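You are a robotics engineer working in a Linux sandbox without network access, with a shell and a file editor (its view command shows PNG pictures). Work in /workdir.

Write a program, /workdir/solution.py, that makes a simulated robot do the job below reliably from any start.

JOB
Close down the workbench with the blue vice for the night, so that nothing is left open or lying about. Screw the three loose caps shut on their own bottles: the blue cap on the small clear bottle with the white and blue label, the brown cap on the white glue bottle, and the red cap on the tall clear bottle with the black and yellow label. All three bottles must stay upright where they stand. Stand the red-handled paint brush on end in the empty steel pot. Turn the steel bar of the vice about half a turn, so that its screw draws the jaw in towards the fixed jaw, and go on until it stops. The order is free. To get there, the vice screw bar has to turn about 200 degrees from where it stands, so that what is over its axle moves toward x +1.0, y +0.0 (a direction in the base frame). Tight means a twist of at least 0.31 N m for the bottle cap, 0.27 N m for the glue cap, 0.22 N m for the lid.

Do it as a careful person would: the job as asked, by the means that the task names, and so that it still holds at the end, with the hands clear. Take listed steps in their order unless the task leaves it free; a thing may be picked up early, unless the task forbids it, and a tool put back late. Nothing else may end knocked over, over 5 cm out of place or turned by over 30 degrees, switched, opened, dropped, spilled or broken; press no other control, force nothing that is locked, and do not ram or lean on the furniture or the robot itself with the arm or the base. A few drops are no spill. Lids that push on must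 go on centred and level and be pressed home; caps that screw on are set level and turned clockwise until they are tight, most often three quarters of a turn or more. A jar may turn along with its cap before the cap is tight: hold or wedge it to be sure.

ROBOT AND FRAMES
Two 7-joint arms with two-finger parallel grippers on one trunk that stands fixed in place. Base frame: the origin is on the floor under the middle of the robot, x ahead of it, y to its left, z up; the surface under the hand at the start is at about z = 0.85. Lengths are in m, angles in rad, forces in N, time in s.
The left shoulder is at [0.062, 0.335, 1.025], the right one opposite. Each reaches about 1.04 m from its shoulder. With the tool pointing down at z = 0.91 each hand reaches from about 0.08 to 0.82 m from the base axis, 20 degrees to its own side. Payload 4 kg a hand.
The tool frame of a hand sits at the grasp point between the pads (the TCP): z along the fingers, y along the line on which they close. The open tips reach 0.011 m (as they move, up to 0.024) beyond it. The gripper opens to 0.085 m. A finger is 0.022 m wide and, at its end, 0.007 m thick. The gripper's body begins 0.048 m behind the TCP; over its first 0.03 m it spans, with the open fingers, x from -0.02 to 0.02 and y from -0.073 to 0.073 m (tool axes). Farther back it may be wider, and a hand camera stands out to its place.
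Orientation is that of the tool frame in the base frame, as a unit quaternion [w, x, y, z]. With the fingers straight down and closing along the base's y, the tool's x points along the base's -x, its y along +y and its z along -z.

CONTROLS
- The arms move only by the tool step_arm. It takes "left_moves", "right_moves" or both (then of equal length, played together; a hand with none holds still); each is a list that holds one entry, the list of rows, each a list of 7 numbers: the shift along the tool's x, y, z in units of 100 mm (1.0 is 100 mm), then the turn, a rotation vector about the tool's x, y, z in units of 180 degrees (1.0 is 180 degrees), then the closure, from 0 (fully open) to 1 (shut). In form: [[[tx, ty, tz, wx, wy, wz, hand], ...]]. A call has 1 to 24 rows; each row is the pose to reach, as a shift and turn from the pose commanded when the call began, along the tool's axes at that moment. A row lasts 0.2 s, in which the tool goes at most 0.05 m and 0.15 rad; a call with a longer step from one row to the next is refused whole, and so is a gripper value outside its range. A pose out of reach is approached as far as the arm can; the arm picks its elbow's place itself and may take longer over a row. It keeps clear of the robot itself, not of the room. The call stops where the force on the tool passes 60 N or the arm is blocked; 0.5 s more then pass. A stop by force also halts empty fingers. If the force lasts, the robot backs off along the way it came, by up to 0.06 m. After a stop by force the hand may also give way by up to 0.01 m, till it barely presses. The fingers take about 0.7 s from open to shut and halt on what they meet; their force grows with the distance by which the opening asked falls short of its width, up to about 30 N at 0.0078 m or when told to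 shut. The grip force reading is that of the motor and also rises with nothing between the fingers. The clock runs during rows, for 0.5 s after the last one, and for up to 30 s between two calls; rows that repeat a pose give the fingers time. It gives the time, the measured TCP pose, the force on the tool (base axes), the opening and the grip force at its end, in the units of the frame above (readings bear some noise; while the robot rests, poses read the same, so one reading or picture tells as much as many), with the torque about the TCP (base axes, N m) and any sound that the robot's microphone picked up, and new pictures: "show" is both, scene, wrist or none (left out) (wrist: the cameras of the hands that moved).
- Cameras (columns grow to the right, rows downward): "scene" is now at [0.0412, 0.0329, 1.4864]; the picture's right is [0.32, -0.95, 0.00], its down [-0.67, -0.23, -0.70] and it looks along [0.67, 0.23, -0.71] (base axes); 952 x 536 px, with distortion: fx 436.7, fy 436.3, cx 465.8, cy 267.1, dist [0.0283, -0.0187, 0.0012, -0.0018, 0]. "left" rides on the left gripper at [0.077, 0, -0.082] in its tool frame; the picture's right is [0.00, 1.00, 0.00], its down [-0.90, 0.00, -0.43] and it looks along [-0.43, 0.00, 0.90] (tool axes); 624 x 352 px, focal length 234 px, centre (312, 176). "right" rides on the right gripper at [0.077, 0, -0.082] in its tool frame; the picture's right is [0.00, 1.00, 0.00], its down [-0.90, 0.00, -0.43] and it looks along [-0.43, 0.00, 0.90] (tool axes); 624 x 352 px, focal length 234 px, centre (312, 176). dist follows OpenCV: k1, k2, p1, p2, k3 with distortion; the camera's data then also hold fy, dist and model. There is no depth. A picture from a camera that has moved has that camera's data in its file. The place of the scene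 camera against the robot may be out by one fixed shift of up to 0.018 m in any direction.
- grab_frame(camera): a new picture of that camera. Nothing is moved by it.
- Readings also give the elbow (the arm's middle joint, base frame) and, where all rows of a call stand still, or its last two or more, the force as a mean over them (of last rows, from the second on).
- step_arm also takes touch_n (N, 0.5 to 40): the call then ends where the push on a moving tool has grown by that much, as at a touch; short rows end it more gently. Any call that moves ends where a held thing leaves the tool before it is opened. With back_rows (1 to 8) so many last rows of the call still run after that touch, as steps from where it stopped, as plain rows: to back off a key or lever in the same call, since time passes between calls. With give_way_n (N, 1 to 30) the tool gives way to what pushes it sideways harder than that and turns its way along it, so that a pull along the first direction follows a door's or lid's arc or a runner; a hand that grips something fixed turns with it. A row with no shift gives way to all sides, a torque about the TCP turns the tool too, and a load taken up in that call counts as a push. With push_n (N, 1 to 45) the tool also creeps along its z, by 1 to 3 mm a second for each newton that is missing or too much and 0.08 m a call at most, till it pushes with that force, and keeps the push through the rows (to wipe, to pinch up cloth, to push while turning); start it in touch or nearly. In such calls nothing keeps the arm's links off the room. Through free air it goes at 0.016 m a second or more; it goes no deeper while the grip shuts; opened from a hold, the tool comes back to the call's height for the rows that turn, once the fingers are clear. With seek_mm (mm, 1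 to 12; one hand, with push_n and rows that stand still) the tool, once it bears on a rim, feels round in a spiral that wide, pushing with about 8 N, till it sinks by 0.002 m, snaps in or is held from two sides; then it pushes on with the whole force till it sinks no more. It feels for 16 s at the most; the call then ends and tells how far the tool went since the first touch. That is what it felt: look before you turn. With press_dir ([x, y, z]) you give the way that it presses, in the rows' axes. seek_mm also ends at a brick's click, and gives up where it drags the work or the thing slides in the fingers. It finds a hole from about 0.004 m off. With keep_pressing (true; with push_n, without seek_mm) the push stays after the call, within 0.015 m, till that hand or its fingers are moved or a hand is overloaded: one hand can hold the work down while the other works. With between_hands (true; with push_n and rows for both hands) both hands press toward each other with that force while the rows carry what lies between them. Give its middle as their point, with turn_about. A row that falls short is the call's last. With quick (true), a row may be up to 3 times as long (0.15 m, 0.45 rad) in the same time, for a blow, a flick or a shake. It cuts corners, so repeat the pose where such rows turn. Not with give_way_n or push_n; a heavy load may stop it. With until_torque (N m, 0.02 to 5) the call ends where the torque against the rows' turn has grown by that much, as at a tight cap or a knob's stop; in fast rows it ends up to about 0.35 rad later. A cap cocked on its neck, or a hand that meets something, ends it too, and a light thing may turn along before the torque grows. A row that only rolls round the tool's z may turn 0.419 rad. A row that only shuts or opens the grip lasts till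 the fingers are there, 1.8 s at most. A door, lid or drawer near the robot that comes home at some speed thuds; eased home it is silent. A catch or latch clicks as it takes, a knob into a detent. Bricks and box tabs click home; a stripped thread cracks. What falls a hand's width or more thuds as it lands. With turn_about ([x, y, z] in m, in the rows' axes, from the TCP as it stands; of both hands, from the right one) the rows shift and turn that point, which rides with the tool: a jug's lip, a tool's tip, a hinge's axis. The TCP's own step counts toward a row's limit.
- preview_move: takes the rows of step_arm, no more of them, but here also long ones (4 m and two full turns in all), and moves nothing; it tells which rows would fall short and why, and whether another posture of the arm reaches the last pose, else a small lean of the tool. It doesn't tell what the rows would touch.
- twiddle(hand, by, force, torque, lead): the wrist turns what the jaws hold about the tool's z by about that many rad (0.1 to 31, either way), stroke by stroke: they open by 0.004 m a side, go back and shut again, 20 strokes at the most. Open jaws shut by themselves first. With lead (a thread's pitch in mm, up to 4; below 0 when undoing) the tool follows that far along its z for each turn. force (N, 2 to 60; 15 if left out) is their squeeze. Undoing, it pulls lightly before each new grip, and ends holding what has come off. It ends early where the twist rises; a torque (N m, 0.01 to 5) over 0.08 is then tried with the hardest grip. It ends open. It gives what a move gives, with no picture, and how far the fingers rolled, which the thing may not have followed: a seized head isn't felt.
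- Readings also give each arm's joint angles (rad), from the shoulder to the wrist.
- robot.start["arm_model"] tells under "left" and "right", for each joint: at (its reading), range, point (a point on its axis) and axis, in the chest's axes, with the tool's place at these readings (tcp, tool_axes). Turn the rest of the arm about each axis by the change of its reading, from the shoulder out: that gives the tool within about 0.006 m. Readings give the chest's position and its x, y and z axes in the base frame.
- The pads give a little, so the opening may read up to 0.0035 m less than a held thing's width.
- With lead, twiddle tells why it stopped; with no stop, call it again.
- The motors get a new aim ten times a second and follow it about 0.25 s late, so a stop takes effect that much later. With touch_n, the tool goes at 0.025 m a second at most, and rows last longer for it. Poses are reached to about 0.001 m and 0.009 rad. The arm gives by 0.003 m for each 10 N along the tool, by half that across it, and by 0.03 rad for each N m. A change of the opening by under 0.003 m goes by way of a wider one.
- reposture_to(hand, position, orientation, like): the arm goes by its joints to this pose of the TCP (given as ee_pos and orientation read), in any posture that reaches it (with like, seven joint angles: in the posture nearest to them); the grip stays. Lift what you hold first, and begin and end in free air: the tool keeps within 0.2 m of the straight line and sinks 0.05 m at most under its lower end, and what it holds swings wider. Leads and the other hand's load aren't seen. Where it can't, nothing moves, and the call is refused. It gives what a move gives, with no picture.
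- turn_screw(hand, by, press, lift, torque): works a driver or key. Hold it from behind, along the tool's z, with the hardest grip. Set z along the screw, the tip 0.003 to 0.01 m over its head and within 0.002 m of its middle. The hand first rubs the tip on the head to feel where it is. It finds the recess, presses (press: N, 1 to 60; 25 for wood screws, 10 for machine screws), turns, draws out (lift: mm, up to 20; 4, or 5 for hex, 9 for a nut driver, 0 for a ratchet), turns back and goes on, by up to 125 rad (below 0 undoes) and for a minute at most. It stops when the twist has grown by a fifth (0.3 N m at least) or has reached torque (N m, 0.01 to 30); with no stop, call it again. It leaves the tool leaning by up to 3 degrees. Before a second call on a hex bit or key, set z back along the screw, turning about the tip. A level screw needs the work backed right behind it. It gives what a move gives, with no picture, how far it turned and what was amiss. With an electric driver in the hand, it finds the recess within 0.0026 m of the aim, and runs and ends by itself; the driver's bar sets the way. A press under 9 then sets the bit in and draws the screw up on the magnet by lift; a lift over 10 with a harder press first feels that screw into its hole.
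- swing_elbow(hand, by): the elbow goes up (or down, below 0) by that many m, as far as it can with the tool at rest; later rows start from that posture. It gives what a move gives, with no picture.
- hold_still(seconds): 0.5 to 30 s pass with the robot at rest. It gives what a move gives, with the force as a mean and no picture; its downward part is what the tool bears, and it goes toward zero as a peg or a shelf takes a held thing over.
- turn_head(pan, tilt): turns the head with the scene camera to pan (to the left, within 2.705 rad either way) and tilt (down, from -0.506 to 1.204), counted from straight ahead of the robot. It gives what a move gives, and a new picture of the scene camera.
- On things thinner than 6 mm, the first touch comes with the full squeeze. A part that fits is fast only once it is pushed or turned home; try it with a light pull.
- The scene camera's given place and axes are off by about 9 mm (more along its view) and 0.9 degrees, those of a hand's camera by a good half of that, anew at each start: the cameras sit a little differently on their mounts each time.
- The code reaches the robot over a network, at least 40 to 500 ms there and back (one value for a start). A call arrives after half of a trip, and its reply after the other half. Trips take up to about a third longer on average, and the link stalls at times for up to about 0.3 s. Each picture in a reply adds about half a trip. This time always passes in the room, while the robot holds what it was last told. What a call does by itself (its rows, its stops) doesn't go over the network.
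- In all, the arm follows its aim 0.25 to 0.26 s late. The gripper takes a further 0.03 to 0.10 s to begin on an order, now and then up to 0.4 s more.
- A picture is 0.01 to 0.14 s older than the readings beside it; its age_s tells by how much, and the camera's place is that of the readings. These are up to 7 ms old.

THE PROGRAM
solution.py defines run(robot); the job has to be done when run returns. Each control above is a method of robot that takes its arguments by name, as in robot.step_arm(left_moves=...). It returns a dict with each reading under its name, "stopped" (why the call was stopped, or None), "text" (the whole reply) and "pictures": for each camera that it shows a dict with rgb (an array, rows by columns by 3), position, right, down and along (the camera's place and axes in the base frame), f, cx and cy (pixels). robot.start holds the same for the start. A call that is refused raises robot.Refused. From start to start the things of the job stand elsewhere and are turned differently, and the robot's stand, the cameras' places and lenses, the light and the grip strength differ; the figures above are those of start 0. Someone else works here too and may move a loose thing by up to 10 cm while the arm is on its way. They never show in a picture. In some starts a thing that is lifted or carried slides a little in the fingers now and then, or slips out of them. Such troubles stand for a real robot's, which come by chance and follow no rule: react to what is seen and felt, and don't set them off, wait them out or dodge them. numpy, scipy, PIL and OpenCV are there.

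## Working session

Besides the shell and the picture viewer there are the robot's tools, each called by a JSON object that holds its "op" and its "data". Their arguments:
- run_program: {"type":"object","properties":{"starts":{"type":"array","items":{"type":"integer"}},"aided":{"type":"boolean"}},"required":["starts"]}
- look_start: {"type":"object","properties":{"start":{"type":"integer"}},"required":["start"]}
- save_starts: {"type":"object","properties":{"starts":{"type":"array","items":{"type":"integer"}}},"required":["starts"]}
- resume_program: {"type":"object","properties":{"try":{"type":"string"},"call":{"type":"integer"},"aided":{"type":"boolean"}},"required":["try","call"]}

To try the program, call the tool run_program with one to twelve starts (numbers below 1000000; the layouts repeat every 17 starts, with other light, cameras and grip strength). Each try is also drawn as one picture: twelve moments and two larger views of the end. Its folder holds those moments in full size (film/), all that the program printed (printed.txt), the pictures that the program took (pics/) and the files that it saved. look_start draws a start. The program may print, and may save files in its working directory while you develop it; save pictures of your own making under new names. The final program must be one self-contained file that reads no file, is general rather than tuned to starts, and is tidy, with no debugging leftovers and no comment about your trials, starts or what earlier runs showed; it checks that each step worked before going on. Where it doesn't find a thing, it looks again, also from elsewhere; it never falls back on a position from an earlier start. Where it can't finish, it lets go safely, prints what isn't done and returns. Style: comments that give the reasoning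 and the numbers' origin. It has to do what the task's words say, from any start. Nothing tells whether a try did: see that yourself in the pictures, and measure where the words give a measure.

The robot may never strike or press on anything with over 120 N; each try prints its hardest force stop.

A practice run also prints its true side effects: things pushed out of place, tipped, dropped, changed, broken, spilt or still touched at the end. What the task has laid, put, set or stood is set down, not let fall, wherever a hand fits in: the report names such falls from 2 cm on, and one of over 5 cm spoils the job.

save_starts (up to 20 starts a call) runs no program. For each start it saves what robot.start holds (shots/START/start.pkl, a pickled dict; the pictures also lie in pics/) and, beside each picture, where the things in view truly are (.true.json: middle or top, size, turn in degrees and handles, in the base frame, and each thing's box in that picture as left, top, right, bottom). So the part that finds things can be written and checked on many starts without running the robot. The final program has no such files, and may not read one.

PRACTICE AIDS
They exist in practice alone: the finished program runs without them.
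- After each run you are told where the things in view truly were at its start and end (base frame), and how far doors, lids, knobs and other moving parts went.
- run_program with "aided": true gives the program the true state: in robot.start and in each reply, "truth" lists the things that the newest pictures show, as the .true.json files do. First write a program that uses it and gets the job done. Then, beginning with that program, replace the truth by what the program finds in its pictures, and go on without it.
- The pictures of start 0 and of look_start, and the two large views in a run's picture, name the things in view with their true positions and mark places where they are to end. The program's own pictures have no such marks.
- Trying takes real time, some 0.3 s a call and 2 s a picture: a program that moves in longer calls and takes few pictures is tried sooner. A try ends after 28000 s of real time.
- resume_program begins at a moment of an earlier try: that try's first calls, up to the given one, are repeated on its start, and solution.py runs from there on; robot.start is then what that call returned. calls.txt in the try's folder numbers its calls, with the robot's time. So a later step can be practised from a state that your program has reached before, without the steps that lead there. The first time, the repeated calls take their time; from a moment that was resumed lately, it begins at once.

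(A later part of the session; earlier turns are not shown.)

```bash
cd /workdir/dev; cat plan.py
```

```text
from itertools import product
from types import SimpleNamespace as Plan
from scipy.sparse.csgraph import dijkstra
from room import *

# ------------------------------------------------------------------ planning

LEAST_GAP = 0.004  # of the ball model, which is itself a few mm fatter than the robot
STROKE_STEP = np.radians(10)
CAP_PLAY = 0.018  # the fingers open this much wider than a cap
CAP_LEANS = np.radians([0, 15, 28, 38, 47, 56, 65])  # any flatter and the hand lies on the bench at a pick
PAD_INSET = 0.009  # a cap's axis crosses the pads this far behind their tips


class Options:
    """Candidates, as named arrays with one row each."""

    def __init__(self, **columns):
        self.__dict__.update(columns)

    def __len__(self):
        return len(next(iter(vars(self).values())))

    def __getitem__(self, rows):
        return Options(**{name: column[rows] for name, column in vars(self).items()})

    def times(self, **choices):
        """Every candidate combined with every choice."""
        out = self
        for name, values in choices.items():
            count = len(out) if vars(out) else 1
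            out = out[np.repeat(np.arange(count), len(values))]
            setattr(out, name, np.tile(values, count))
        return out


def bearings(chain, xy, step=STROKE_STEP):
    """Headings all round, starting with the one from the shoulder, which reaches farthest."""
    offset = xy[:2] - chain.shoulder[:2]
    return np.arctan2(offset[1], offset[0]) + np.arange(0, 2 * np.pi - 1e-6, step)


def postures(chain, room, options, hand, touch=(), other=None):
    """Gives candidate poses (p, rot) the joints (q) that reach them and their clearance (gap)."""
    reach = np.linalg.norm(options.p - chain.hand * options.rot[:, :, 2] - chain.shoulder, axis=-1)
    options = options[(reach < chain.upper + chain.fore + 0.002) & (reach > 0.24)]
    options = options[room.gap(carry(hand, options.p, options.rot), touch, len(hand) - HAND_BALLS) > LEAST_GAP]
    options = options.times(swivel=(0.0, -0.45, 0.45, -0.9, 0.9), flip=(False, True))
    options.q, met = chain.inverse(options.p, options.rot, options.swivel, options.flip)
    options = options[met & roomy(chain, options.q)]
    options.gap = room.arm_gap(chain, options.q, hand, touch, other)
    return options[options.gap > LEAST_GAP]


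def roomy(chain, q):
    """Off the joints' ends, so that small corrections stay possible; the elbow may straighten."""
    margin = np.minimum(q - chain.limit[:, 0], chain.limit[:, 1] - q)
    return (margin > (0.15, 0.1, 0.15, 0.05, 0.15, 0.08, 0.15)).all(-1)


def follow(chain, q, p, rot):
    """Where a short straight move from q ends: step_arm also takes the least joint motion."""
    end, met = chain.settle(q, p, rot, rounds=4)
    return end, met & roomy(chain, end) & (np.abs(end - q).max(-1) < 0.6)


def extend(chain, room, options, poses, hand, touch=(), other=None, ignore=()):
    """Follows each candidate through more poses, drops those that fail, and sets their last joints."""
    options.end, met = options.q, np.ones(len(options), bool)
    for p, rot in poses:
        options.end, ok = follow(chain, options.end, p, rot)
        options.gap = np.minimum(options.gap, room.arm_gap(chain, options.end, hand, touch, other, ignore))
        met &= ok
    return options[met & (options.gap > LEAST_GAP)]


def travel(a, b):
    """Seconds for a joint move: 1.1 s and 3 s for each rad of the joint that turns most."""
    return 1.1 + 3.0 * np.abs(a - b).max(-1)


def exposure(chain, room, a, b):
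    """What speaks against carrying a load from a to b: a long way, a high one, and one near the bench's edge.

    What falls may bounce about as far as it was high. A way of 0.3 m, 0.2 m up and well inland, counts 0.5.
    """
    p = chain.forward(a[..., None, :] + np.linspace(0, 1, 9)[:, None] * (b - a)[..., None, :])[0]
    height = np.maximum(p[..., 1:, 2] - BENCH_Z, 0.02)
    risk = height * (1 + 3 * np.clip(1 - room.inland(p[..., 1:, :]) / height, 0, 1))
    return 8 * (np.linalg.norm(np.diff(p, axis=-2), axis=-1) * risk).sum(-1)


def safety(gap):
    """What a clearance is worth: things are known to about 2 mm, so the first centimetre counts most."""
    return 3.0 * (1 - np.exp(-np.maximum(gap, 0) / 0.009))


def dislike(options, arm):
    """What speaks against postures: a low elbow, a long way there, and being like one that led to trouble."""
    q = vars(options).get("end", options.q)
    near = sum(np.exp(-np.sum((q - shunned) ** 2, -1) / 0.2) for shunned in arm.shunned)
    return 0.25 * np.abs(options.swivel) + 0.04 * travel(q, arm.q) + near


def merit(options, arm):
    return safety(options.gap) - dislike(options, arm)


def cap_pose(cap, rim, rot, lean, up=Z):
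    """TCP position for gripping a cap, given the middle of its rim.

    lean counts from the cap's own axis: over 90 degrees the fingers come from its open end. The pads'
    foremost corner stays 2 mm short of the end that they point to.
    """
    height = 0.002 + 0.011 * np.sin(lean) + PAD_INSET * np.abs(np.cos(lean))
    point = rim + np.multiply.outer(np.where(lean < np.pi / 2, height, cap.height - height), up)
    return point - rot[..., 2] * (tip_reach(2 * cap.radius) - PAD_INSET)


def backed(p, rot, share=1.0):
    """Towards the pose from which the hand's camera sees, past the finger tips, what they will reach."""
    return p + share * (0.025 * Z - 0.06 * rot[..., 2]), rot


def waiting(p, rot, share=1.0):
    """The same for a hand with a cap: if its camera is on top it also stands off level, or the cap hides the bottle."""
    return backed(p - share * 0.11 * (rot[..., 2, :1] > 0) * rot[..., 2] * (1, 1, 0), rot, share)


def pick_options(arm, room, name, leans, other=None, plain=False):
    """Grips on a loose cap; the fingers close along a level line, which leaves no choice if it lies on its side.

    A plain grip takes no notice of how the cap lies. That gets it out of a tight place, but no further.
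    """
    cap, (rim, axes) = CAPS[name], room.cap_frame(name, plain)
    yaws = bearings(arm.chain, rim, 1.5 * STROKE_STEP) if plain or room.stands(name) else [0.0]
    options = Options().times(yaw=yaws, lean=leans, roll=(0.0, np.pi), plain=[plain])
    options = options[(options.lean > 0) | (options.roll == 0)]
    options.rot = axes @ attitude(options.yaw, options.lean, options.roll)
    options.p = cap_pose(cap, rim, options.rot, options.lean, axes[:, 2])
    hand, touch = hand_balls(2 * cap.radius + CAP_PLAY), (name, "bench")
    options = postures(arm.chain, room, options, hand, touch, other)
    way = [backed(options.p, options.rot, share) for share in (0.33, 0.67, 1.0)]
    return extend(arm.chain, room, options, way, hand, touch, other)


def plan_lay(arm, room, name, pick, onward=None):
    """A free spot and a pose for laying down a cap that was taken with pick.

    A cap that is held from its open end can only be laid on its side. One that is not upright must be fit
    for a quarter turn where it is laid, an upright one for the grip that the plan onward wants, if there is one.
    """
    def grips(arm, room, like, plain=False):
        options = pick_options(arm, room, name, [like.lean], arm.other.parked, plain)
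        options = options[(options.roll == like.roll) & (options.gap > 0.01)]
        return options[np.argsort(exposure(arm.chain, room, pick.end, options.end) - merit(options, arm))]

    lies = [UPRIGHT] if pick.lean < np.pi / 2 else about(Z, np.arange(12) * np.pi / 6) @ ON_SIDE
    for spot, lie in product(free_spots(room, name)[:25], lies):
        lays = grips(arm, room.changed(name, spot, lie), pick, pick.plain)
        for k in np.sort(np.unique(lays.yaw, return_index=True)[1])[:8 if pick.plain else 1]:
            laid = about(Z, lays.yaw[k] - pick.yaw) @ room.lie[name] if pick.plain else lie
            after = room.changed(name, spot, laid)
            if laid[2, 2] < 0.5:
                fit = plan_move([arm, arm.other], after, name)
            else:
                fit = not onward or len(grips(onward.turner, after, onward.turn))
            if fit:
                return Plan(place=spot, lie=laid, pose=lays[k])
    return None


def plan_move(arms, room, name, onward=None, plain=False):
    """The easiest grip with which a cap can be laid down elsewhere, a quarter turn nearer to upright if it is not.

    The hand does that turn by picking with about 45 degrees of lean, and laying with as much the other way.
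    """
    best = 0.0 if plain else max(np.arccos(room.lie[name][2, 2]) - np.pi / 4, 0.0)
    leans, found, failed = np.pi - CAP_LEANS[2:] if best > np.pi / 2 else CAP_LEANS, [], set()
    for arm in arms:
        picks = pick_options(arm, room, name, leans, arm.other.parked, plain)
        found += [(worth, arm, picks[k]) for k, worth in enumerate(merit(picks, arm) - np.abs(picks.lean - best))]
    for _, arm, pick in sorted(found, key=lambda entry: -entry[0]):
        if (arm, pick.lean, pick.roll) not in failed and plan_lay(arm, room, name, pick, onward):
            return Plan(arm=arm, pick=pick)
        failed.add((arm, pick.lean, pick.roll))
    return None


def hold_pose(bottle, xy, rot, height, inset):
    point = np.append(xy[:2], BENCH_Z) + np.multiply.outer(height, Z)
    return point - rot[..., 2] * np.asarray(tip_reach(2 * bottle.radius) - inset)[..., None]


def hold_options(arm, room, name):
    """Grips round a bottle's body; the shallow one, with the pads' ends, is for the edge of reach."""
    bottle, xy = BOTTLES[name], room.at[name]
    options = Options().times(yaw=bearings(arm.chain, xy), lean=np.radians([55, 65, 76, 87]), roll=(0.0, np.pi),
                              height=bottle.holds, inset=(0.016, 0.007))
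    options.rot = attitude(options.yaw, options.lean, options.roll)
    options.p = hold_pose(bottle, xy, options.rot, options.height, options.inset)
    hand = hand_balls(FULL_OPEN)
    options = postures(arm.chain, room, options, hand, (name,))
    options.flaws = 0.6 * (options.inset < 0.01) + 0.3 * np.abs(wrap(options.yaw - bearings(arm.chain, xy)[0]))
    options = options[np.argsort(options.flaws - merit(options, arm))[:1500]]
    back = (0.01, 0.035, 0.06, bottle.radius + 0.05)
    way = [(options.p - d * options.rot[:, :, 2], options.rot) for d in back]
    options = extend(arm.chain, room, options, way, hand, (name,))
    options.merit = merit(options, arm) - options.flaws
    return options[np.argsort(-options.merit)]


def turn_options(arm, room, name, leans):
    """Grips on a bottle's cap, each with its joints (path) and clearance (gaps) along a clockwise stroke."""
    bottle, xy = BOTTLES[name], room.at[name]
    cap = CAPS[bottle.cap]
    rim = np.append(xy, BENCH_Z + bottle.top - cap.sink)
    options = Options().times(yaw=bearings(arm.chain, xy), lean=leans, roll=(0.0, np.pi))
    options = options[(options.lean > 0) | (options.roll == 0)]
    options.rot = attitude(options.yaw, options.lean, options.roll)
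    options.p = cap_pose(cap, rim, options.rot, options.lean)
    hand = hand_balls(2 * cap.radius + CAP_PLAY)
    options = postures(arm.chain, room, options, hand, (name,))
    over = options.p + (cap.sink + 0.005) * Z
    way = [(over, options.rot)] + [waiting(over, options.rot, share) for share in (0.3, 0.65, 1.0)]
    options = extend(arm.chain, room, options, way, hand, (name,))
    path, gaps = [options.q], [options.gap]
    for k in range(1, 11):
        rot = attitude(options.yaw - k * STROKE_STEP, options.lean, options.roll)
        q, ok = follow(arm.chain, path[-1], cap_pose(cap, rim, rot, options.lean), rot)
        ok &= (q[:, 3] > 0.25) & (np.abs(q - path[-1]).max(-1) < 0.45)  # not near a singular posture
        gaps.append(np.minimum(gaps[-1], np.where(ok, room.arm_gap(arm.chain, q, hand, (name,)), -1)))
        path.append(q)
    options.path, options.gaps = np.stack(path, 1), np.stack(gaps, 1)
    return options


# Worth of a stroke of 0, 10, ... 100 degrees: a cap needs about 270 in all.
STROKE_WORTH = np.array([-4.0, -2.0, -0.9, -0.2, 0.3, 0.65, 0.9, 1.05, 1.15, 1.22, 1.27])


def plan_bottle(arms, room, name, fetch=False, turner=None, grip=None):
    """The best pair of grips on a bottle: one hand holds its body, the other works its cap.

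    With fetch the cap must also be picked off the bench at the same lean. grip is the pick with which
    the turner holds it already.
    """
    bottle, found = BOTTLES[name], []
    hand, open_hand = hand_balls(2 * CAPS[bottle.cap].radius + CAP_PLAY), hand_balls(FULL_OPEN)
    for turner in [turner] if turner else arms:
        holder = arms[arms[0] is turner]
        turns = turn_options(turner, room, name, CAP_LEANS if grip is None else [grip.lean])
        turns = turns if grip is None else turns[turns.roll == grip.roll]
        turns.worth = -0.5 * turns.lean - dislike(turns, turner)
        if fetch and len(turns):
            picks = pick_options(turner, room, bottle.cap, np.unique(turns.lean))
            alike = (turns.lean[:, None] == picks.lean) & (turns.roll[:, None] == picks.roll)
            ease = safety(picks.gap) - 0.04 * travel(turns.q[:, None], picks.q)
            turns.worth += np.where(alike, ease, -np.inf).max(1, initial=-np.inf)
            turns = turns[np.isfinite(turns.worth)]
        if not len(turns):
            continue
        turns = turns[np.argsort(-(safety(turns.gaps) + STROKE_WORTH).max(1) - turns.worth)[:160]]
        balls = arm_balls(turner.chain, np.concatenate([turns.end[:, None], turns.path], 1), hand)
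        holds = hold_options(holder, room, name)
        # One posture for each pose is enough, or the list would be the same few poses over again.
        poses = np.column_stack([holds.yaw, holds.lean, holds.roll, holds.height])
        holds = holds[np.sort(np.unique(poses, axis=0, return_index=True)[1])]
        rank = np.arange(len(holds))
        for k in rank[(rank < 15) | (rank % (len(holds) // 45 + 1) == 0)]:
            hold = holds[k]
            apart = between(balls, arm_balls(holder.chain, hold.q, open_hand))
            apart[:, 0] = np.minimum(apart[:, 0], between(balls[:, 0], arm_balls(holder.chain, hold.end, open_hand)))
            gaps = np.minimum(turns.gaps, np.minimum.accumulate(apart, 1)[:, 1:] - 0.008)
            score = np.where(gaps > LEAST_GAP, safety(gaps) + STROKE_WORTH + turns.worth[:, None], -np.inf)[:, 1:]
            row, steps = np.unravel_index(score.argmax(), score.shape)
            if np.isfinite(score[row, steps]):
                found.append(Plan(score=score[row, steps] + hold.merit, holder=holder, hold=hold, turner=turner,
                                  turn=turns[row], stroke=(steps + 1) * STROKE_STEP, gap=gaps[row, steps + 1]))
    for plan in sorted(found, key=lambda plan: -plan.score)[:6]:
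        waiting = arm_balls(plan.turner.chain, plan.turn.end, hand)
        if Way(plan.holder.chain, room, plan.holder.q, plan.hold.end, open_hand, waiting).find() is not None:
            return plan
    return None


def bar_track(angle):
    """Where (u, z from the axle) the shut finger tips are while they push a bar end at that angle.

    The tips are 14 mm thick and the bar 9 mm. On its way up the end is pushed by its ball, 20 mm above
    the tips; over the top the tips follow 60 mm from the axle; below level they go straight down,
    which keeps the knuckles off the hub.
    """
    cos, sin = np.cos(angle), np.sin(angle)
    if angle > np.pi / 2:
        return np.array([0.08 * cos - 0.012, 0.08 * sin - 0.02])
    if angle > 0:
        return np.array([0.06 * cos - 0.007 - 0.0045 * sin, 0.06 * sin + 0.0045 * cos])
    return np.array([0.053, (0.046 * sin + 0.0045) / cos])


BAR_SWEEP = np.radians([145, -48])  # one push takes an end from the first angle to the second


def bar_pose(room, rot, angle, rise=0.0):
    origin, axes = room.frame("vice")
    u, z = bar_track(angle)
    return origin + axes @ (u, 0.0, AXLE_Z + z + rise) - tip_reach(0.0) * rot[..., 2], rot


def plan_vice(arms, room):
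    """Hands that can push the bar round from above, leaning away from the jaws, the camera in front; best first."""
    found, hand = [], hand_balls(0.0)
    for arm in arms:
        options = Options().times(lean=np.radians([15, 22, 30]), skew=(0.0, -0.25, 0.25))
        options.rot = attitude(room.at["vice"][2] + np.pi / 2 + options.skew, options.lean, np.pi)
        options.p = bar_pose(room, options.rot, BAR_SWEEP[0], 0.09)[0]
        options = postures(arm.chain, room, options, hand)
        way = [bar_pose(room, options.rot, angle) for angle in np.linspace(*BAR_SWEEP, 12)]
        options = extend(arm.chain, room, options, way, hand, ignore=("bar",))
        worth = merit(options, arm) - np.abs(options.skew) - np.abs(options.lean - 0.38)
        found += [(worth[k], arm, options[k]) for k in range(len(options))]
    return [entry[1:] for entry in sorted(found, key=lambda entry: -entry[0])]


# Where the brush can be gripped, along it from its middle, and how wide it is there: the thick part
# of the handle, its waist, and the ferrule.
BRUSH_GRIPS = np.array([(-0.052, 0.0215), (-0.028, 0.018), (0.025, 0.036)])


def brush_load(tip, along):
    """Balls for a held brush, from its bristles' end and its direction."""
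    sizes = ((0.012, 0.019), (0.034, 0.019), (0.056, 0.019), (0.08, 0.011), (0.1, 0.01), (0.12, 0.011), (0.145, 0.011))
    return np.array([(*tip - back * along, radius) for back, radius in sizes])


def brush_opening(grip, skew):
    """Pads 22 mm wide need more room when they stand askew; 22 mm more are play."""
    return BRUSH_GRIPS[grip, 1] / np.cos(skew) + 0.022 * np.abs(np.tan(skew)) + 0.022


def brush_pose(place, grip, skew, lean, roll):
    """The tool on a brush that lies at place (x, y, yaw), the pads' lowest corner 2 mm over the bench."""
    rot = attitude(place[2] + skew, lean, roll)
    along = about(Z, place[2] + skew)[..., 0]
    tips = np.append(place[:2], BENCH_Z) + np.multiply.outer(BRUSH_GRIPS[grip, 0], about(Z, place[2])[:, 0])
    tips = tips + 0.009 * np.sin(lean)[..., None] * along + (0.002 + 0.011 * np.abs(np.sin(lean)))[..., None] * Z
    return tips - rot[..., 2] * tip_reach(BRUSH_GRIPS[grip, 1])[..., None], rot


def brush_in_hand(pick):
    """The bristles' end and the brush's direction in tool axes, as a pick ought to leave them."""
    p, rot = brush_pose(np.zeros(3), pick.grip, 0.0, pick.lean, pick.roll)
    return (np.array([BRUSH_HALF, 0, BENCH_Z + 0.006]) - p) @ rot, X @ rot


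def pot_options(arm, room, tip, along, other=None):
    """Poses in which a brush held like that stands bristles down on the pot's floor; best first."""
    xy = room.at["pot"]
    options = Options().times(yaw=bearings(arm.chain, xy, 1.5 * STROKE_STEP))
    level = unit(Z - along * along[2])  # the part of the tool's z that ends up level
    options.rot = about(Z, options.yaw) @ np.array([level, np.cross(-along, level), -along])
    options.p = np.append(xy, BENCH_Z + 0.003) - options.rot @ tip
    hand = hand_balls(0.05)
    options = postures(arm.chain, room, options, hand, other=other)
    way = [(options.p - back * options.rot[:, :, 2], options.rot) for back in (0.035, 0.07)]
    options = extend(arm.chain, room, options, way, hand, other=other)
    way = [(options.p + rise * Z, options.rot) for rise in (0.03, 0.06, 0.09, POT_HEIGHT + 0.035)]
    options = extend(arm.chain, room, options, way, hand, other=other)
    return options[np.argsort(-merit(options, arm))]


def brush_options(arm, room, grip, skew, leans):
    place, touch = room.at["brush"], ("brush", "bench")
    hand = hand_balls(brush_opening(grip, skew))
    options = Options().times(grip=[grip], skew=[skew], lean=leans, roll=(0.0, np.pi))
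    options.p, options.rot = brush_pose(place, options.grip, options.skew, options.lean, options.roll)
    options = postures(arm.chain, room, options, hand, touch)
    way = [backed(options.p, options.rot, share) for share in (0.4, 0.8, 1.2)]
    return extend(arm.chain, room, options, way, hand, touch)


def plan_brush(arms, room):
    """The best grip on the lying brush, and whether the hand can take it to the pot like that.

    Where the brush lies across the edge of reach, the pads come askew and turn it as they shut.
    """
    best, onward = None, {}
    origin, axes = room.frame("brush")
    for arm, grip, skew in product(arms, range(len(BRUSH_GRIPS)), (0.0, -0.3, 0.3, -0.55, 0.55)):
        pivot = origin + axes @ (BRUSH_GRIPS[grip, 0], 0, 0.008)
        swept = np.array([brush_load(pivot + (BRUSH_HALF - BRUSH_GRIPS[grip, 0]) * along, along)
                          for along in about(Z, np.linspace(0.4, 1, 4) * skew) @ axes[:, 0]])
        if skew and room.gap(swept, ignore=("brush", "bench")).min() < 0:
            continue
        picks = brush_options(arm, room, grip, skew, np.radians([-45, -30, -15, 0, 12, 24, 36, 48]))
        for k, worth in enumerate(merit(picks, arm)):
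            pick = picks[k]
            key = (arm, grip, pick.lean, pick.roll)
            if key not in onward:
                onward[key] = pot_options(arm, room, *brush_in_hand(pick))
            stands = onward[key]
            # Upright pads hold more of the thin handle; with roll pi the camera ends on top and sees the pot.
            worth += 0.5 * (pick.roll > 0) - 0.6 * abs(pick.lean - 0.25) - 2.5 * abs(skew) - 0.3 * grip
            worth += (safety(stands.gap) - 0.08 * travel(pick.end, stands.end)).max(initial=-3.0)
            if best is None or worth > best.worth:
                best = Plan(worth=worth, arm=arm, pick=pick, direct=len(stands) > 0)
    return best


def plan_lay_brush(arm, room, pick):
    """A free spot and a pose for laying down the brush, turned so that it can be taken to the pot from there."""
    for spot, yaw in product(free_spots(room, "brush")[:8], room.at["vice"][2] + np.arange(8) * np.pi / 4):
        after = room.changed("brush", [*spot, yaw])
        origin, axes = after.frame("brush")
        lying = brush_load(origin + axes @ (BRUSH_HALF, 0, 0.006), axes[:, 0])
        if after.gap(lying, ignore=("brush", "bench")) < 0.015 or after.inland(lying[:, :3]).min() < 0.03:
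            continue
        lays = brush_options(arm, after, pick.grip, 0.0, [pick.lean])
        lays = lays[(lays.roll == pick.roll) & (lays.gap > 0.01)]
        onward = len(lays) and plan_brush([arm, arm.other], after)
        if onward and onward.direct and onward.pick.skew == 0:
            return Plan(place=after.at["brush"], pose=lays[merit(lays, arm).argmax()])
    return None


def free_spots(room, name):
    """Places for laying a thing aside, the emptiest first: behind the dog holes, and short of the scraps of plywood."""
    origin, axes = room.frame("vice")
    u, v = np.meshgrid(np.arange(-0.06, 0.345, 0.04), np.arange(0.165, 0.56, 0.04))
    points = origin + np.column_stack([u.ravel(), v.ravel(), np.full(u.size, 0.01)]) @ axes.T
    gaps = room.gap(np.column_stack([points, np.zeros(len(points))])[:, None], ignore=(name, "bench"))
    worth = np.minimum(gaps, 0.11) - 0.1 * np.linalg.norm(points[:, :2] - (0.45, 0.12), axis=1)
    return [points[k, :2] for k in np.argsort(-worth) if gaps[k] > 0.045]


CAMERA_SEAT = np.array([0.077, 0.0, -0.082])
GAZE = unit(np.array([-0.23, 0.0, 0.97]))  # in tool axes: up in the picture, where the fingers are not


def view_options(arm, room, target, distance, name):
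    """Poses from which the hand's camera has a free view of a point, or of the named thing there."""
    options = Options().times(yaw=bearings(arm.chain, target, 2 * STROKE_STEP), lean=np.radians([25, 45, 65]),
                              distance=distance * np.array([1.0, 0.85, 1.2]))
    options.rot = attitude(options.yaw, options.lean)
    eye = target - options.distance[:, None] * (options.rot @ GAZE)
    options.p = eye - options.rot @ CAMERA_SEAT
    line = target + np.linspace(0.1, 0.8, 12)[:, None] * (eye - target)[:, None]
    line = np.concatenate([line, np.full((len(eye), 12, 1), 0.02)], -1)
    free = np.minimum(room.gap(line, ignore=(name, "bench", "clutter")), between(line, arm.other.balls)) > 0
    options = postures(arm.chain, room, options[free], arm.hand, other=arm.other.balls)
    return options[options.gap > 0.02]


class Way:
    """Finds straight joint moves between two postures that touch nothing (two trees, grown to meet)."""

    def __init__(self, chain, room, start, goal, hand, other, seed=0):
        self.chain, self.room, self.hand, self.other = chain, room, hand, other
        self.ends = np.array([start, goal])
        self.end_gap = room.arm_gap(chain, self.ends, hand, other=other)
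        self.rng, self.loaded = np.random.default_rng(seed), len(hand) > HAND_BALLS

    def free_share(self, a, b, want, over_bench):
        """How much of each leg from a to b is clear."""
        counts = (np.abs(b - a).max(-1) / max(want, 0.015)).astype(int) + 1
        leg = np.repeat(np.arange(len(a)), counts)
        share = (np.arange(len(leg)) + 1 - (np.cumsum(counts) - counts)[leg]) / counts[leg]
        q = a[leg] + share[:, None] * (b - a)[leg]
        # Near its ends a way cannot be clearer than they are.
        away = np.abs(q[:, None] - self.ends).max(-1)
        need = np.minimum(want, (self.end_gap - 0.003 + 0.04 * away).min(-1))
        ok = self.room.arm_gap(self.chain, q, self.hand, other=self.other) > need
        if over_bench:
            ok &= (self.room.inland(self.chain.forward(q)[0]) > 0.03) | (away.min(-1) < 0.3)
        free = np.ones(len(a))
        np.minimum.at(free, leg[~ok], (share - 1 / counts[leg])[~ok])
        return free

    def grow(self, rounds, *demands):
        trees, parents = [[end] for end in self.ends], [[-1], [-1]]
        low, high = self.chain.limit.T + [[0.1], [-0.1]]
        for count in range(rounds):
            side = count % 2
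            nodes, others = np.array(trees[side]), np.array(trees[1 - side])
            apart = np.linalg.norm(nodes[:, None] - others, axis=-1) * self.rng.uniform(1, 2, (len(nodes), len(others)))
            near, far = np.unravel_index(np.argsort(apart, axis=None)[:3], apart.shape)
            # Most ways out of a tight place lead up, or back along the hand; the rest is chance.
            roots = self.rng.integers(0, len(nodes), 14)
            p, rot = self.chain.forward(nodes[roots[:6]])[:2]
            p = p + self.rng.uniform(0, 0.2, (6, 1)) * Z - self.rng.uniform(0, 0.08, (6, 1)) * rot[:, :, 2]
            lifted = self.chain.settle(nodes[roots[:6]], p, rot, rounds=3)[0]
            loose = nodes[roots[6:]] + self.rng.normal(0, 0.3, (8, 7)) + 0.15 * (self.ends[1 - side] - nodes[roots[6:]])
            roots = np.concatenate([near, roots])
            aims = np.vstack([others[far], np.clip(np.vstack([lifted, loose]), low, high)])
            free = self.free_share(nodes[roots], aims, *demands)
            for k, root in enumerate(roots):
                if k < len(near) and free[k] == 1:
                    halves = []
                    for tree, node in sorted([(side, root), (1 - side, far[k])]):
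                        halves.append([])
                        while node >= 0:
                            halves[-1].append(trees[tree][node])
                            node = parents[tree][node]
                    return np.array(halves[0][::-1] + halves[1])
                step = (aims[k] - nodes[root]) * (1 if free[k] == 1 else 0.8 * free[k])
                if np.abs(step).max() > 0.05:
                    trees[side].append(nodes[root] + step)
                    parents[side].append(root)
        return None

    def shorten(self, points, *demands):
        points = np.insert(points, range(1, len(points)), 0.5 * (points[1:] + points[:-1]), 0)
        cost = travel(points[:, None], points) + 0.3 * np.linalg.norm(points[:, None] - points, axis=-1)
        cost = np.triu(cost + (8 * exposure(self.chain, self.room, points[:, None], points) if self.loaded else 0))
        passed = np.eye(len(points), k=1, dtype=bool)
        while True:
            before = dijkstra(cost, indices=0, return_predecessors=True)[1]
            way = [len(points) - 1]
            while way[0]:
                way.insert(0, before[way[0]])
            a, b = np.array(way[:-1]), np.array(way[1:])
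            a, b = a[~passed[a, b]], b[~passed[a, b]]
            if not len(a):
                return cost[way[:-1], way[1:]].sum(), points[way[1:]]
            passed[a, b] = self.free_share(points[a], points[b], *demands) == 1
            cost[a, b] *= passed[a, b]

    def find(self):
        """The postures to pass, or None. A load stays over the bench if it can, and gets the best of several ways."""
        ways, demands = [], [(0.03, True), (0.018, True)] * 2 * self.loaded
        for k, demand in enumerate(demands + [(0.03, False), (0.018, False), (0.008, False)]):
            if ways and (k >= len(demands) or len(ways[0][1]) == 1):
                break
            points = self.grow(40, *demand)
            ways += [] if points is None else [self.shorten(points, *demand)]
        return min(ways, key=lambda way: way[0])[1] if ways else None
```

```bash
cd /workdir/dev; cat kin.py room.py; sed -n 125,205p cam.py; cat build.py
```

```text
import numpy as np
from scipy.spatial.transform import Rotation

X, Y, Z = np.eye(3)


def turn(vector):
    """Rotation matrix (or a stack of them) of a rotation vector."""
    vector = np.asarray(vector, float)
    flat = Rotation.from_rotvec(vector.reshape(-1, 3)).as_matrix()
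    return flat.reshape(vector.shape[:-1] + (3, 3))


def rotvec(matrix):
    flat = Rotation.from_matrix(matrix.reshape(-1, 3, 3)).as_rotvec()
    return flat.reshape(matrix.shape[:-2] + (3,))


def about(axis, angle):
    return turn(np.multiply.outer(angle, axis))


def unit(v):
    return v / np.maximum(np.linalg.norm(v, axis=-1, keepdims=True), 1e-12)


def wrap(angle):
    return (angle + np.pi) % (2 * np.pi) - np.pi


def attitude(yaw, lean=0.0, roll=0.0):
    """Tool axes: lean 0 points down, lean pi/2 points level along yaw.

    With roll 0 the fingers close along a level line and the camera is on top.
    """
    return about(Z, yaw) @ about(Y, -np.asarray(lean, float)) @ np.diag([1.0, -1, -1]) @ about(Z, roll)


class Chain:
    """Kinematics of one arm, on stacks of joint vectors."""

    def __init__(self, model, chest, chest_axes):
        axes = np.array(chest_axes, float).T
        self.at = np.array(model["at"])
        self.limit = np.array(model["range"])
        self.point = np.array(model["point"]) @ axes.T + chest
        self.axis = unit(np.array(model["axis"]) @ axes.T)
        self.tcp = axes @ model["tcp"] + chest
        self.tool = Rotation.from_matrix(axes @ np.array(model["tool_axes"]).T).as_matrix()
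        self.skew = np.array([np.cross(np.eye(3), a) for a in self.axis])
        # With all joints at zero the arm stands straight up and its axes are z, y, z, y, z, y, z.
        _, tool, points, along = self.forward(np.zeros(7))
        self.sign = np.sign(along[:, 1] + along[:, 2])
        self.upright = tool
        self.shoulder = np.append(points[0, :2], points[1, 2])
        self.upper, self.fore = np.diff(points[[1, 3, 5], 2])
        self.hand = self.forward(np.zeros(7))[0][2] - points[5, 2]

    def forward(self, q):
        """TCP, tool axes, a point on each joint and each joint's axis."""
        d = (np.asarray(q) - self.at)[..., None, None]
        rot = np.broadcast_to(np.eye(3), d.shape[:-3] + (3, 3))
        shift = np.zeros(d.shape[:-3] + (3,))
        points, axes = [], []
        for i, k in enumerate(self.skew):
            points.append(rot @ self.point[i] + shift)
            axes.append(rot @ self.axis[i])
            angle = d[..., i, :, :]
            rot = rot @ (np.eye(3) + np.sin(angle) * k + (1 - np.cos(angle)) * (k @ k))
            shift = points[-1] - rot @ self.point[i]
        return rot @ self.tcp + shift, rot @ self.tool, np.stack(points, -2), np.stack(axes, -2)

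    def settle(self, q, p, rot, rounds=5):
        """Newton steps from q to the pose; also tells which poses were met."""
        q = np.array(q, float)
        for k in range(rounds + 1):
            tcp, tool, points, axes = self.forward(q)
            spin = 0.5 * np.cross(tool, rot, axis=-2).sum(-1)
            error = np.concatenate([p - tcp, 0.3 * spin], -1)
            if k == rounds:
                break
            jac = np.concatenate([np.cross(axes, tcp[..., None, :] - points), 0.3 * axes], -1)
            gram = np.swapaxes(jac, -1, -2) @ jac + 2e-5 * np.eye(6)
            step = (jac @ np.linalg.solve(gram, error[..., None]))[..., 0]
            step /= np.maximum(1, np.abs(step).max(-1, keepdims=True) / 0.3)
            q = np.clip(q + step, self.limit[:, 0] + 0.02, self.limit[:, 1] - 0.02)
        facing = (tool * rot).sum((-1, -2)) > 2
        return q, (np.linalg.norm(error, axis=-1) < 7e-4) & facing

    def inverse(self, p, rot, swivel, flip=False):
        """Joints for a pose, with the elbow swung by swivel from the top.

        The arm is nearly a shoulder ball, an elbow and a wrist ball, which has a closed
        form; Newton steps then make up for the small offsets of the real joints.
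        """
        swivel = np.asarray(swivel, float)
        reach = p - self.hand * rot[..., 2] - self.shoulder
        a, b = self.upper, self.fore
        length = np.clip(np.linalg.norm(reach, axis=-1), 0.2, a + b - 5e-4)[..., None]
        line = unit(reach)
        up = unit(Z - line * line[..., 2:])
        side = up * np.cos(swivel)[..., None] + np.cross(line, up) * np.sin(swivel)[..., None]
        along = (a * a - b * b + length ** 2) / (2 * length)
        elbow = line * along + side * np.sqrt(np.maximum(a * a - along ** 2, 0))
        q1 = np.arctan2(elbow[..., 1], elbow[..., 0])
        q2 = np.arccos(np.clip(elbow[..., 2] / a, -1, 1))
        # An elbow behind the shoulder is reached by leaning back, not by turning round.
        back = np.abs(wrap(q1 - np.arctan2(line[..., 1], line[..., 0]))) > np.pi / 2
        q1, q2 = wrap(q1 + np.pi * back), np.where(back, -q2, q2)
        frame = about(Z, q1) @ about(Y, q2)
        fore = np.einsum("...ji,...j->...i", frame, unit(line * length - elbow))
        q3, q4 = np.arctan2(fore[..., 1], fore[..., 0]), np.arccos(np.clip(fore[..., 2], -1, 1))
        frame = frame @ about(Z, q3) @ about(Y, q4)
        wrist = np.swapaxes(frame, -1, -2) @ rot @ self.upright.T
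        q5 = np.arctan2(wrist[..., 1, 2], wrist[..., 0, 2])
        q6 = np.arccos(np.clip(wrist[..., 2, 2], -1, 1))
        q7 = np.arctan2(wrist[..., 2, 1], -wrist[..., 2, 0])
        q5, q6, q7 = wrap(q5 + np.pi * flip), np.where(flip, -q6, q6), wrap(q7 + np.pi * flip)
        q = np.stack([q1, q2, q3, q4, q5, q6, q7], -1) * self.sign
        return self.settle(np.clip(q, self.limit[:, 0], self.limit[:, 1]), p, rot)
from collections import namedtuple
from copy import copy
from kin import *

# ------------------------------------------------------------------ what the things measure

BENCH_Z = 0.85
FULL_OPEN = 0.085

# Heights count from the bench. ring: height and radius of the coloured ring under the thread.
# holds: heights at which the body is straight. tight: the twist that the job asks for.
Bottle = namedtuple("Bottle", "cap radius shoulder top ring holds tight")
BOTTLES = {
    "tall bottle": Bottle("red cap", 0.038, 0.165, 0.243, (0.218, 0.016), (0.07, 0.10, 0.125, 0.142), 0.22),
    "small bottle": Bottle("blue cap", 0.029, 0.112, 0.148, (0.130, 0.0145), (0.045, 0.06, 0.078), 0.31),
    "glue bottle": Bottle("brown cap", 0.026, 0.098, 0.128, (0.110, 0.014), (0.04, 0.052, 0.066), 0.27),
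}
# sink: how far the cap drops over the neck before its thread catches.
Cap = namedtuple("Cap", "radius height sink")
CAPS = {
    "red cap": Cap(0.0175, 0.022, 0.015),
    "blue cap": Cap(0.015, 0.016, 0.010),
    "brown cap": Cap(0.015, 0.016, 0.010),
}
UPRIGHT, ON_SIDE = about(Y, [0, np.pi / 2])  # a cap's axes; z points to its closed end
END_OVER_END = about(X, np.pi)
POT_RADIUS, POT_HEIGHT = 0.030, 0.080
BRUSH_HALF = 0.077
TALLEST = 0.26  # the tall bottle with its cap, and a little more

# Everything round, as stacked cylinders (radius, top). A neck counts with its cap on.
OUTLINES = {"pot": [(POT_RADIUS, POT_HEIGHT)], "tin": [(0.055, 0.119)], "spray can": [(0.033, 0.202)]}
OUTLINES.update({name: [(cap.radius, cap.height)] for name, cap in CAPS.items()})
OUTLINES.update({name: [(b.radius, b.shoulder), (0.5 * b.radius + 0.011, 0.5 * (b.shoulder + b.ring[0])),
                        (CAPS[b.cap].radius, b.top + 0.007)] for name, b in BOTTLES.items()})

# The vice is bolted to the bench, so it carries the frame of the fixed furniture: the origin lies
# on the bench's level under the middle of the bar, u runs along the bench, v along the screw
# towards the wall. Boxes are (u from, u to, v from, v to, z from, z to).
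AXLE_Z, BAR_HALF = 0.046, 0.082
BENCH = (-0.13, 1.5, 0.071, 0.69, -0.85, 0.0)
VICE = [(-0.086, 0.086, 0.070, 0.199, 0.0, 0.016),  # foot
        (-0.078, 0.078, 0.160, 0.186, 0.0, 0.024),  # bolts
        (-0.039, 0.039, 0.072, 0.192, 0.0, 0.078),  # body
        (-0.039, 0.039, 0.072, 0.135, 0.0, 0.112),
        (-0.072, 0.072, 0.048, 0.104, 0.098, 0.126),  # jaws
        (-0.038, 0.038, 0.016, 0.072, 0.026, 0.085),  # slide
        (-0.038, 0.038, 0.030, 0.072, 0.085, 0.120)]
BAR = (-BAR_HALF, BAR_HALF, -0.016, 0.016, 0.0, 0.085)
SURROUNDINGS = [(-2.0, 2.0, 0.69, 2.0, -1.0, 2.0),  # wall
                (0.165, 2.0, 0.665, 2.0, 0.265, 0.70),  # tool board
                (0.29, 2.0, 0.61, 2.0, 0.42, 0.48),  # its hooks
                (0.1, 2.0, -2.0, -0.40, -1.0, 0.15)]  # the neighbouring bench
MAST = [(-0.04, 0.0, 0.05, 1.40), (0.0, 0.0, 2.0, 0.76)]  # the head's post, the robot's deck
HEAD = np.array([-0.01, 0.0, 1.48, 0.12])


def tip_reach(width):
    """How far the finger tips stand beyond the TCP: they swing on links 57.5 mm long."""
    return np.sqrt(0.0575 ** 2 - (0.037 - (FULL_OPEN - width) / 2) ** 2) - 0.033


FINGER_BALLS = 16


def hand_balls(width, load=()):
    """The hand as balls (x, y, z, radius) in tool axes: fingers, then the rest, then the load."""
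    half, tip = width / 2, tip_reach(width)
    knuckle, crank = tip - 0.047, -0.087 + 0.28 * (FULL_OPEN - width)
    finger = [(x, half + 0.004, tip - back, 0.006) for x in (-0.0055, 0.0055) for back in (0.0055, 0.017, 0.029)]
    finger += [(x, half + 0.009, knuckle, 0.012) for x in (-0.009, 0.009)]
    links = [(x, 0.5 * half + 0.011, 0.5 * knuckle - 0.039, 0.011) for x in (-0.01, 0.01)]
    links += [(0, half + 0.02, knuckle - 0.003, 0.014), (0, 0.06, crank, 0.016),
              (0, 0.5 * half + 0.04, 0.5 * (knuckle + crank), 0.015)]
    body = [(0, 0, -0.083, 0.026)] + [(0, 0, -z, 0.041) for z in (0.112, 0.15, 0.19, 0.23, 0.27)]
    body += [(0.081, y, -0.098, 0.025) for y in (-0.009, 0.009)] + [(0.05, 0, -0.115, 0.015)]
    body += [(0.066, y, -0.148, 0.026) for y in (-0.028, 0, 0.028)] + [(-0.035, y, -0.1, 0.026) for y in (-0.01, 0.01)]
    mirror = np.array([1, -1, 1, 1])
    return np.vstack([finger, finger * mirror, links, links * mirror, body, np.reshape(load, (-1, 4))])


HAND_BALLS = len(hand_balls(0.0))


def carry(balls, p, rot):
    """Balls given in tool axes, at a pose or a stack of poses."""
    centres = p[..., None, :] + balls[:, :3] @ np.swapaxes(rot, -1, -2)
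    return np.concatenate([centres, np.broadcast_to(balls[:, 3:], centres.shape[:-1] + (1,))], -1)


def arm_balls(chain, q, hand):
    """The hand's balls, then 7 for wrist and forearm, 9 for elbow and upper arm, 4 for the foot."""
    p, rot, points, axes = chain.forward(q)
    shoulder, elbow, wrist = points[..., 1, :], points[..., 3, :], points[..., 5, :]
    parts = [(wrist + s * axes[..., 5, :], 0.045) for s in (-0.024, 0.024)]
    parts += [(wrist + t * (elbow - wrist), r) for t, r in
              ((0.17, 0.048), (0.34, 0.046), (0.5, 0.05), (0.66, 0.052), (0.83, 0.055))]
    parts += [(elbow + s * axes[..., 3, :], 0.053) for s in (-0.028, 0.028)]
    parts += [(elbow + t * (shoulder - elbow), 0.055) for t in np.linspace(0.12, 0.88, 7)]
    parts += [(shoulder - drop * Z, 0.065) for drop in (0.0, 0.08, 0.16, 0.24)]
    links = np.stack([np.concatenate([c, np.full(c.shape[:-1] + (1,), r)], -1) for c, r in parts], -2)
    return np.concatenate([carry(hand, p, rot), links], -2).astype(np.float32)


def between(balls, others):
    """Least gap between each set of balls in a stack and one other set."""
    a, b = balls[..., :3], others[:, :3]
    square = (a * a).sum(-1)[..., None] + (b * b).sum(-1) - 2 * a @ b.T
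    return ((np.sqrt(np.maximum(square, 0)) - others[:, 3]).min(-1) - balls[..., 3]).min(-1)


def to_box(u, v, z, box):
    parts = [np.maximum(low - c, c - high) for c, low, high in zip((u, v, z), box[::2], box[1::2])]
    inside = np.minimum(np.maximum(np.maximum(parts[0], parts[1]), parts[2]), 0)
    return np.sqrt(sum(np.maximum(part, 0) ** 2 for part in parts)) + inside


def to_cylinder(x, y, z, cx, cy, radius, top):
    out, up = np.sqrt((x - cx) ** 2 + (y - cy) ** 2) - radius, z - top
    return np.sqrt(np.maximum(out, 0) ** 2 + np.maximum(up, 0) ** 2) + np.minimum(np.maximum(out, up), 0)


class Room:
    """Where the things were last seen, and how near a set of balls comes to them."""

    def __init__(self):
        self.at = {}  # name -> (x, y) of round things, (x, y, yaw) of the vice and the lying brush
        self.lie = dict.fromkeys(CAPS, UPRIGHT)
        self.turned = {}  # bottle with its cap on -> how far that has been turned since it was seated
        self.brush_in_pot = False
        self.unknown = True  # anything may stand anywhere on the bench

    def changed(self, name, place, lie=UPRIGHT):
        """The same room with one thing somewhere else."""
        room = copy(self)
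        room.at, room.lie = {**self.at, name: np.asarray(place)}, {**self.lie, name: lie}
        return room

    def stands(self, name):
        return abs(self.lie.get(name, UPRIGHT)[2, 2]) > 0.5

    def cap_frame(self, name, plain=False):
        """The middle of a loose cap's rim, and its axes; with plain, those of an upright cap in its place."""
        cap, axes = CAPS[name], UPRIGHT if plain else self.lie[name]
        height = cap.height / 2 if plain or self.stands(name) else cap.radius
        return np.append(self.at[name], BENCH_Z + height) - cap.height / 2 * axes[:, 2], axes

    def frame(self, name):
        x, y, yaw = self.at[name]
        return np.array([x, y, BENCH_Z]), about(Z, yaw)

    def local(self, points, name="vice"):
        origin, axes = self.frame(name)
        return np.moveaxis(((points - origin) @ axes).astype(np.float32), -1, 0)

    def inland(self, points):
        """How far points are from the bench's open edges; below zero they are over the floor."""
        u, v, _ = self.local(points)
        return np.minimum(u - BENCH[0], v - BENCH[2])

    def distances(self, centres):
        """Yields each thing's name and its distance from every centre."""
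        x, y, z = np.moveaxis(centres.astype(np.float32), -1, 0)
        for cylinder in MAST:
            yield "robot", to_cylinder(x, y, z, *cylinder)
        yield "robot", np.linalg.norm(centres - HEAD[:3].astype(np.float32), axis=-1) - HEAD[3]
        for name, place in self.at.items():
            outline = OUTLINES.get(name, [])
            if name in CAPS and not self.stands(name):
                outline = [(np.hypot(CAPS[name].radius, CAPS[name].height / 2), 2 * CAPS[name].radius)]
            if name == "pot" and self.brush_in_pot:
                outline = outline + [(0.06, 2 * BRUSH_HALF + 0.005)]  # it may lean any way
            for radius, top in outline:
                yield name, to_cylinder(x, y, z, float(place[0]), float(place[1]), radius, BENCH_Z + top)
        if "brush" in self.at:
            uvz = self.local(centres, "brush")
            yield "brush", to_box(*uvz, (0.0, BRUSH_HALF, -0.018, 0.018, 0, 0.012))
            yield "brush", to_box(*uvz, (-BRUSH_HALF, 0.0, -0.01, 0.01, 0, 0.011))
        if "vice" not in self.at:
            yield "clutter", z - (BENCH_Z + TALLEST)
            return
        uvz = self.local(centres)
        if self.unknown:
            yield "clutter", to_box(*uvz, (*BENCH[:5], TALLEST))
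        yield "bench", to_box(*uvz, BENCH)
        yield "bar", to_box(*uvz, BAR)
        for box in VICE + SURROUNDINGS:
            yield "fixed", to_box(*uvz, box)
        # Past the farthest thing of the job the bench holds small things, a cup of liquid among them.
        last = max(self.local(np.append(place[:2], 0))[0] for place in self.at.values())
        yield "clutter", to_box(*uvz, (max(float(last) + 0.06, 0.6), 2.0, BENCH[2], BENCH[3], 0.0, 0.075))

    def gap(self, balls, touch=(), loaded=0, ignore=()):
        """Least clearance of each set of balls; fingers and load may meet what touch names."""
        radius = balls[..., 3]
        least = np.full(radius.shape, np.inf, np.float32)
        # The rest of the hand comes close to what the fingers hold, but its place there is well known.
        allowance = np.full(radius.shape[-1], 0.006, np.float32)
        allowance[:FINGER_BALLS] = allowance[HAND_BALLS:HAND_BALLS + loaded] = 1.0
        for name, distance in self.distances(balls[..., :3]):
            if name not in ignore:
                np.minimum(least, distance + allowance if name in touch else distance, out=least)
        return (least - radius).min(-1)

    def arm_gap(self, chain, q, hand, touch=(), other=None, ignore=()):
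        balls = arm_balls(chain, q, hand)
        gap = self.gap(balls[..., :-4, :], touch, len(hand) - HAND_BALLS, ignore)
        own = np.linalg.norm(balls[..., :len(hand), None, :3] - balls[..., None, -11::2, :3], axis=-1)
        gap = np.minimum(gap, (own - balls[..., :len(hand), None, 3]).min((-1, -2)) - 0.075)
        # The controller keeps its own distance between the arms, so they get a centimetre more.
        return gap if other is None else np.minimum(gap, between(balls, other) - 0.01)
                    pale=ramp(-warm - yellow, 0.03, 0.19) * ramp(-warm - yellow, 0.7, 0.4) * ramp(bright, -0.9, -0.6),
                    dark=ramp(bright, -0.4, -1.0) * ramp(np.maximum(np.abs(warm), np.abs(yellow)), 0.45, 0.25),
                    dim=ramp(bright, 0.6, -0.9))
        maps["print"] = np.minimum(maps["pale"] + maps["dark"] + maps["yellow"], 1)  # any part of the tall bottle's label
        return np.vstack([blur(maps[colour], 0.7) for colour in COLOURS]).astype(np.float32)

    def tint(self, colour, points):
        return sample(np.split(self.colours, len(COLOURS))[COLOURS.index(colour)], self.project(points))


GRAIN_STEP, PATCH = 0.0015, 18  # the bench is compared in patches of 55 mm, about a hand camera's pixel fine


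def grain(view, grid):
    """The wood's pattern as this view shows it on the grid, and where it does show it."""
    pixels = view.project(grid)
    light = np.log(view.rgb.astype(np.float32) + 8)
    tint = sample(blur(np.diff(light), 1.5), pixels)
    origin = view.place()[0]
    sharp = ((grid - origin) ** 2).sum(-1) / (origin[2] - BENCH_Z) / view.focal[0] < 0.004
    shown = (sample(np.ones_like(light[..., 0]), pixels) > 0.99) & sharp
    pattern = sample(light.mean(-1), pixels)
    shown &= pattern > 3.8
    if not shown.any():
        return pattern, shown.astype(np.float32)
    shown &= np.abs(tint - np.median(tint[shown], 0)).max(-1) < 0.13
    shown = cv2.erode(cv2.morphologyEx(shown.astype(np.float32), cv2.MORPH_CLOSE, np.ones((3, 3))), np.ones((5, 5)))
    fine, coarse = (blur(pattern * shown, sigma) / np.maximum(blur(shown, sigma), 1e-3) for sigma in (1, 4))
    return (fine - coarse) * shown, shown


def pair_patches(first, second, search):
    """Grid cells that show the same wood in two views, to a fraction of a cell."""
    both, edge = cv2.blur(first[1] * second[1], (2 * PATCH + 1,) * 2), PATCH + search
    pairs = []
    for row, col in product(*(range(edge, size - edge - 1, 28) for size in both.shape)):
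        if both[row, col] < 0.8:
            continue
        fit = cv2.matchTemplate(second[0][row - edge:row + edge + 1, col - edge:col + edge + 1],
                                first[0][row - PATCH:row + PATCH + 1, col - PATCH:col + PATCH + 1], cv2.TM_CCOEFF_NORMED)
        peak = np.array(np.unravel_index(fit.argmax(), fit.shape))
        if fit.max() < 0.55 or peak.min() == 0 or peak.max() == 2 * search:
            continue
        near = fit[peak[0] - 1:peak[0] + 2, peak[1] - 1:peak[1] + 2]
        twist = (near[2, 2] + near[0, 0] - near[0, 2] - near[2, 0]) / 4
        bend = np.array([[np.diff(near[:, 1], 2)[0], twist], [twist, np.diff(near[1], 2)[0]]])
        if np.linalg.eigvalsh(bend)[1] < -0.01:  # straight grain fixes one direction only
            slope = np.array([near[2, 1] - near[0, 1], near[1, 2] - near[1, 0]]) / 2
            pairs.append([(row, col), (row, col) + peak - search - np.linalg.solve(bend, slope)])
    return np.reshape(pairs, (-1, 2, 2))


def calibrate(views, room):
    """Finds each camera's mount error: with the right ones, all views put the wood's grain in the same place.

    Gives the number of matched patches and their typical miss in metres.
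    """
    grid = bench_grid(room, GRAIN_STEP)
    cell = np.array([grid[1, 0], grid[0, 1]]) - grid[0, 0]
    cameras = list(dict.fromkeys(view.camera for view in views))
    for search, loss in ((22, "soft_l1"), (6, "cauchy"), (3, "cauchy")):  # 22 cells are twice the worst error
        patterns, matches = {view: grain(view, grid) for view in views}, []
        for pair in combinations(views, 2):
            points = grid[0, 0] + pair_patches(*(patterns[view] for view in pair), search) @ cell
            if len(points):
                matches.append([(view, view.slopes(view.project(points[:, k]))) for k, view in enumerate(pair)])

        def misses(x):
            mounts = dict(zip(cameras, x.reshape(-1, 6)))
            apart = [np.subtract(*(view.on_bench(slopes, mounts[view.camera]) for view, slopes in match))[:, :2].ravel()
                     for match in matches]
            # The errors are known to be of the order of 10 mm and 0.02 rad.
            return np.concatenate([1000 * part for part in apart] + [(x.reshape(-1, 6) / np.repeat([0.02, 0.04], 3)).ravel()])

        fit = least_squares(misses, np.concatenate([camera.mount for camera in cameras]), loss=loss, f_scale=0.5, x_scale=0.01)
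        for camera, mount in zip(cameras, fit.x.reshape(-1, 6)):
            camera.mount = mount
    return len(fit.fun) // 2, np.median(np.abs(fit.fun)) / 1000
import sys,re
mods=sys.argv[1:]
OWN={'kin','room','plan','arm','fake','cam','eyes','jobs','head','find','calib','dbg'}
imports=[];body=[];doc=''
for m in mods:
    src=open(f'/workdir/dev/{m}.py').read()
    if m=='head': doc=src; continue
    out=[]
    for l in src.split('\n'):
        if re.match(r'(import|from) ',l):
            if l.split()[1] not in OWN and l not in imports: imports.append(l)
        else: out.append(l)
    body.append('\n'.join(out).strip('\n'))
std=[l for l in imports if l.split()[1].split('.')[0] not in('numpy','scipy','cv2')]
third=[l for l in imports if l not in std]
key=lambda l:(l.startswith('from'),l)
open('/workdir/solution.py','w').write(doc+'\n'.join(sorted(std,key=key))+'\n\n'+'\n'.join(sorted(third,key=key))+'\n\n'+'\n\n\n'.join(body)+'\n')
import py_compile; py_compile.compile('/workdir/solution.py',doraise=True,cfile='/tmp/x.pyc')
```

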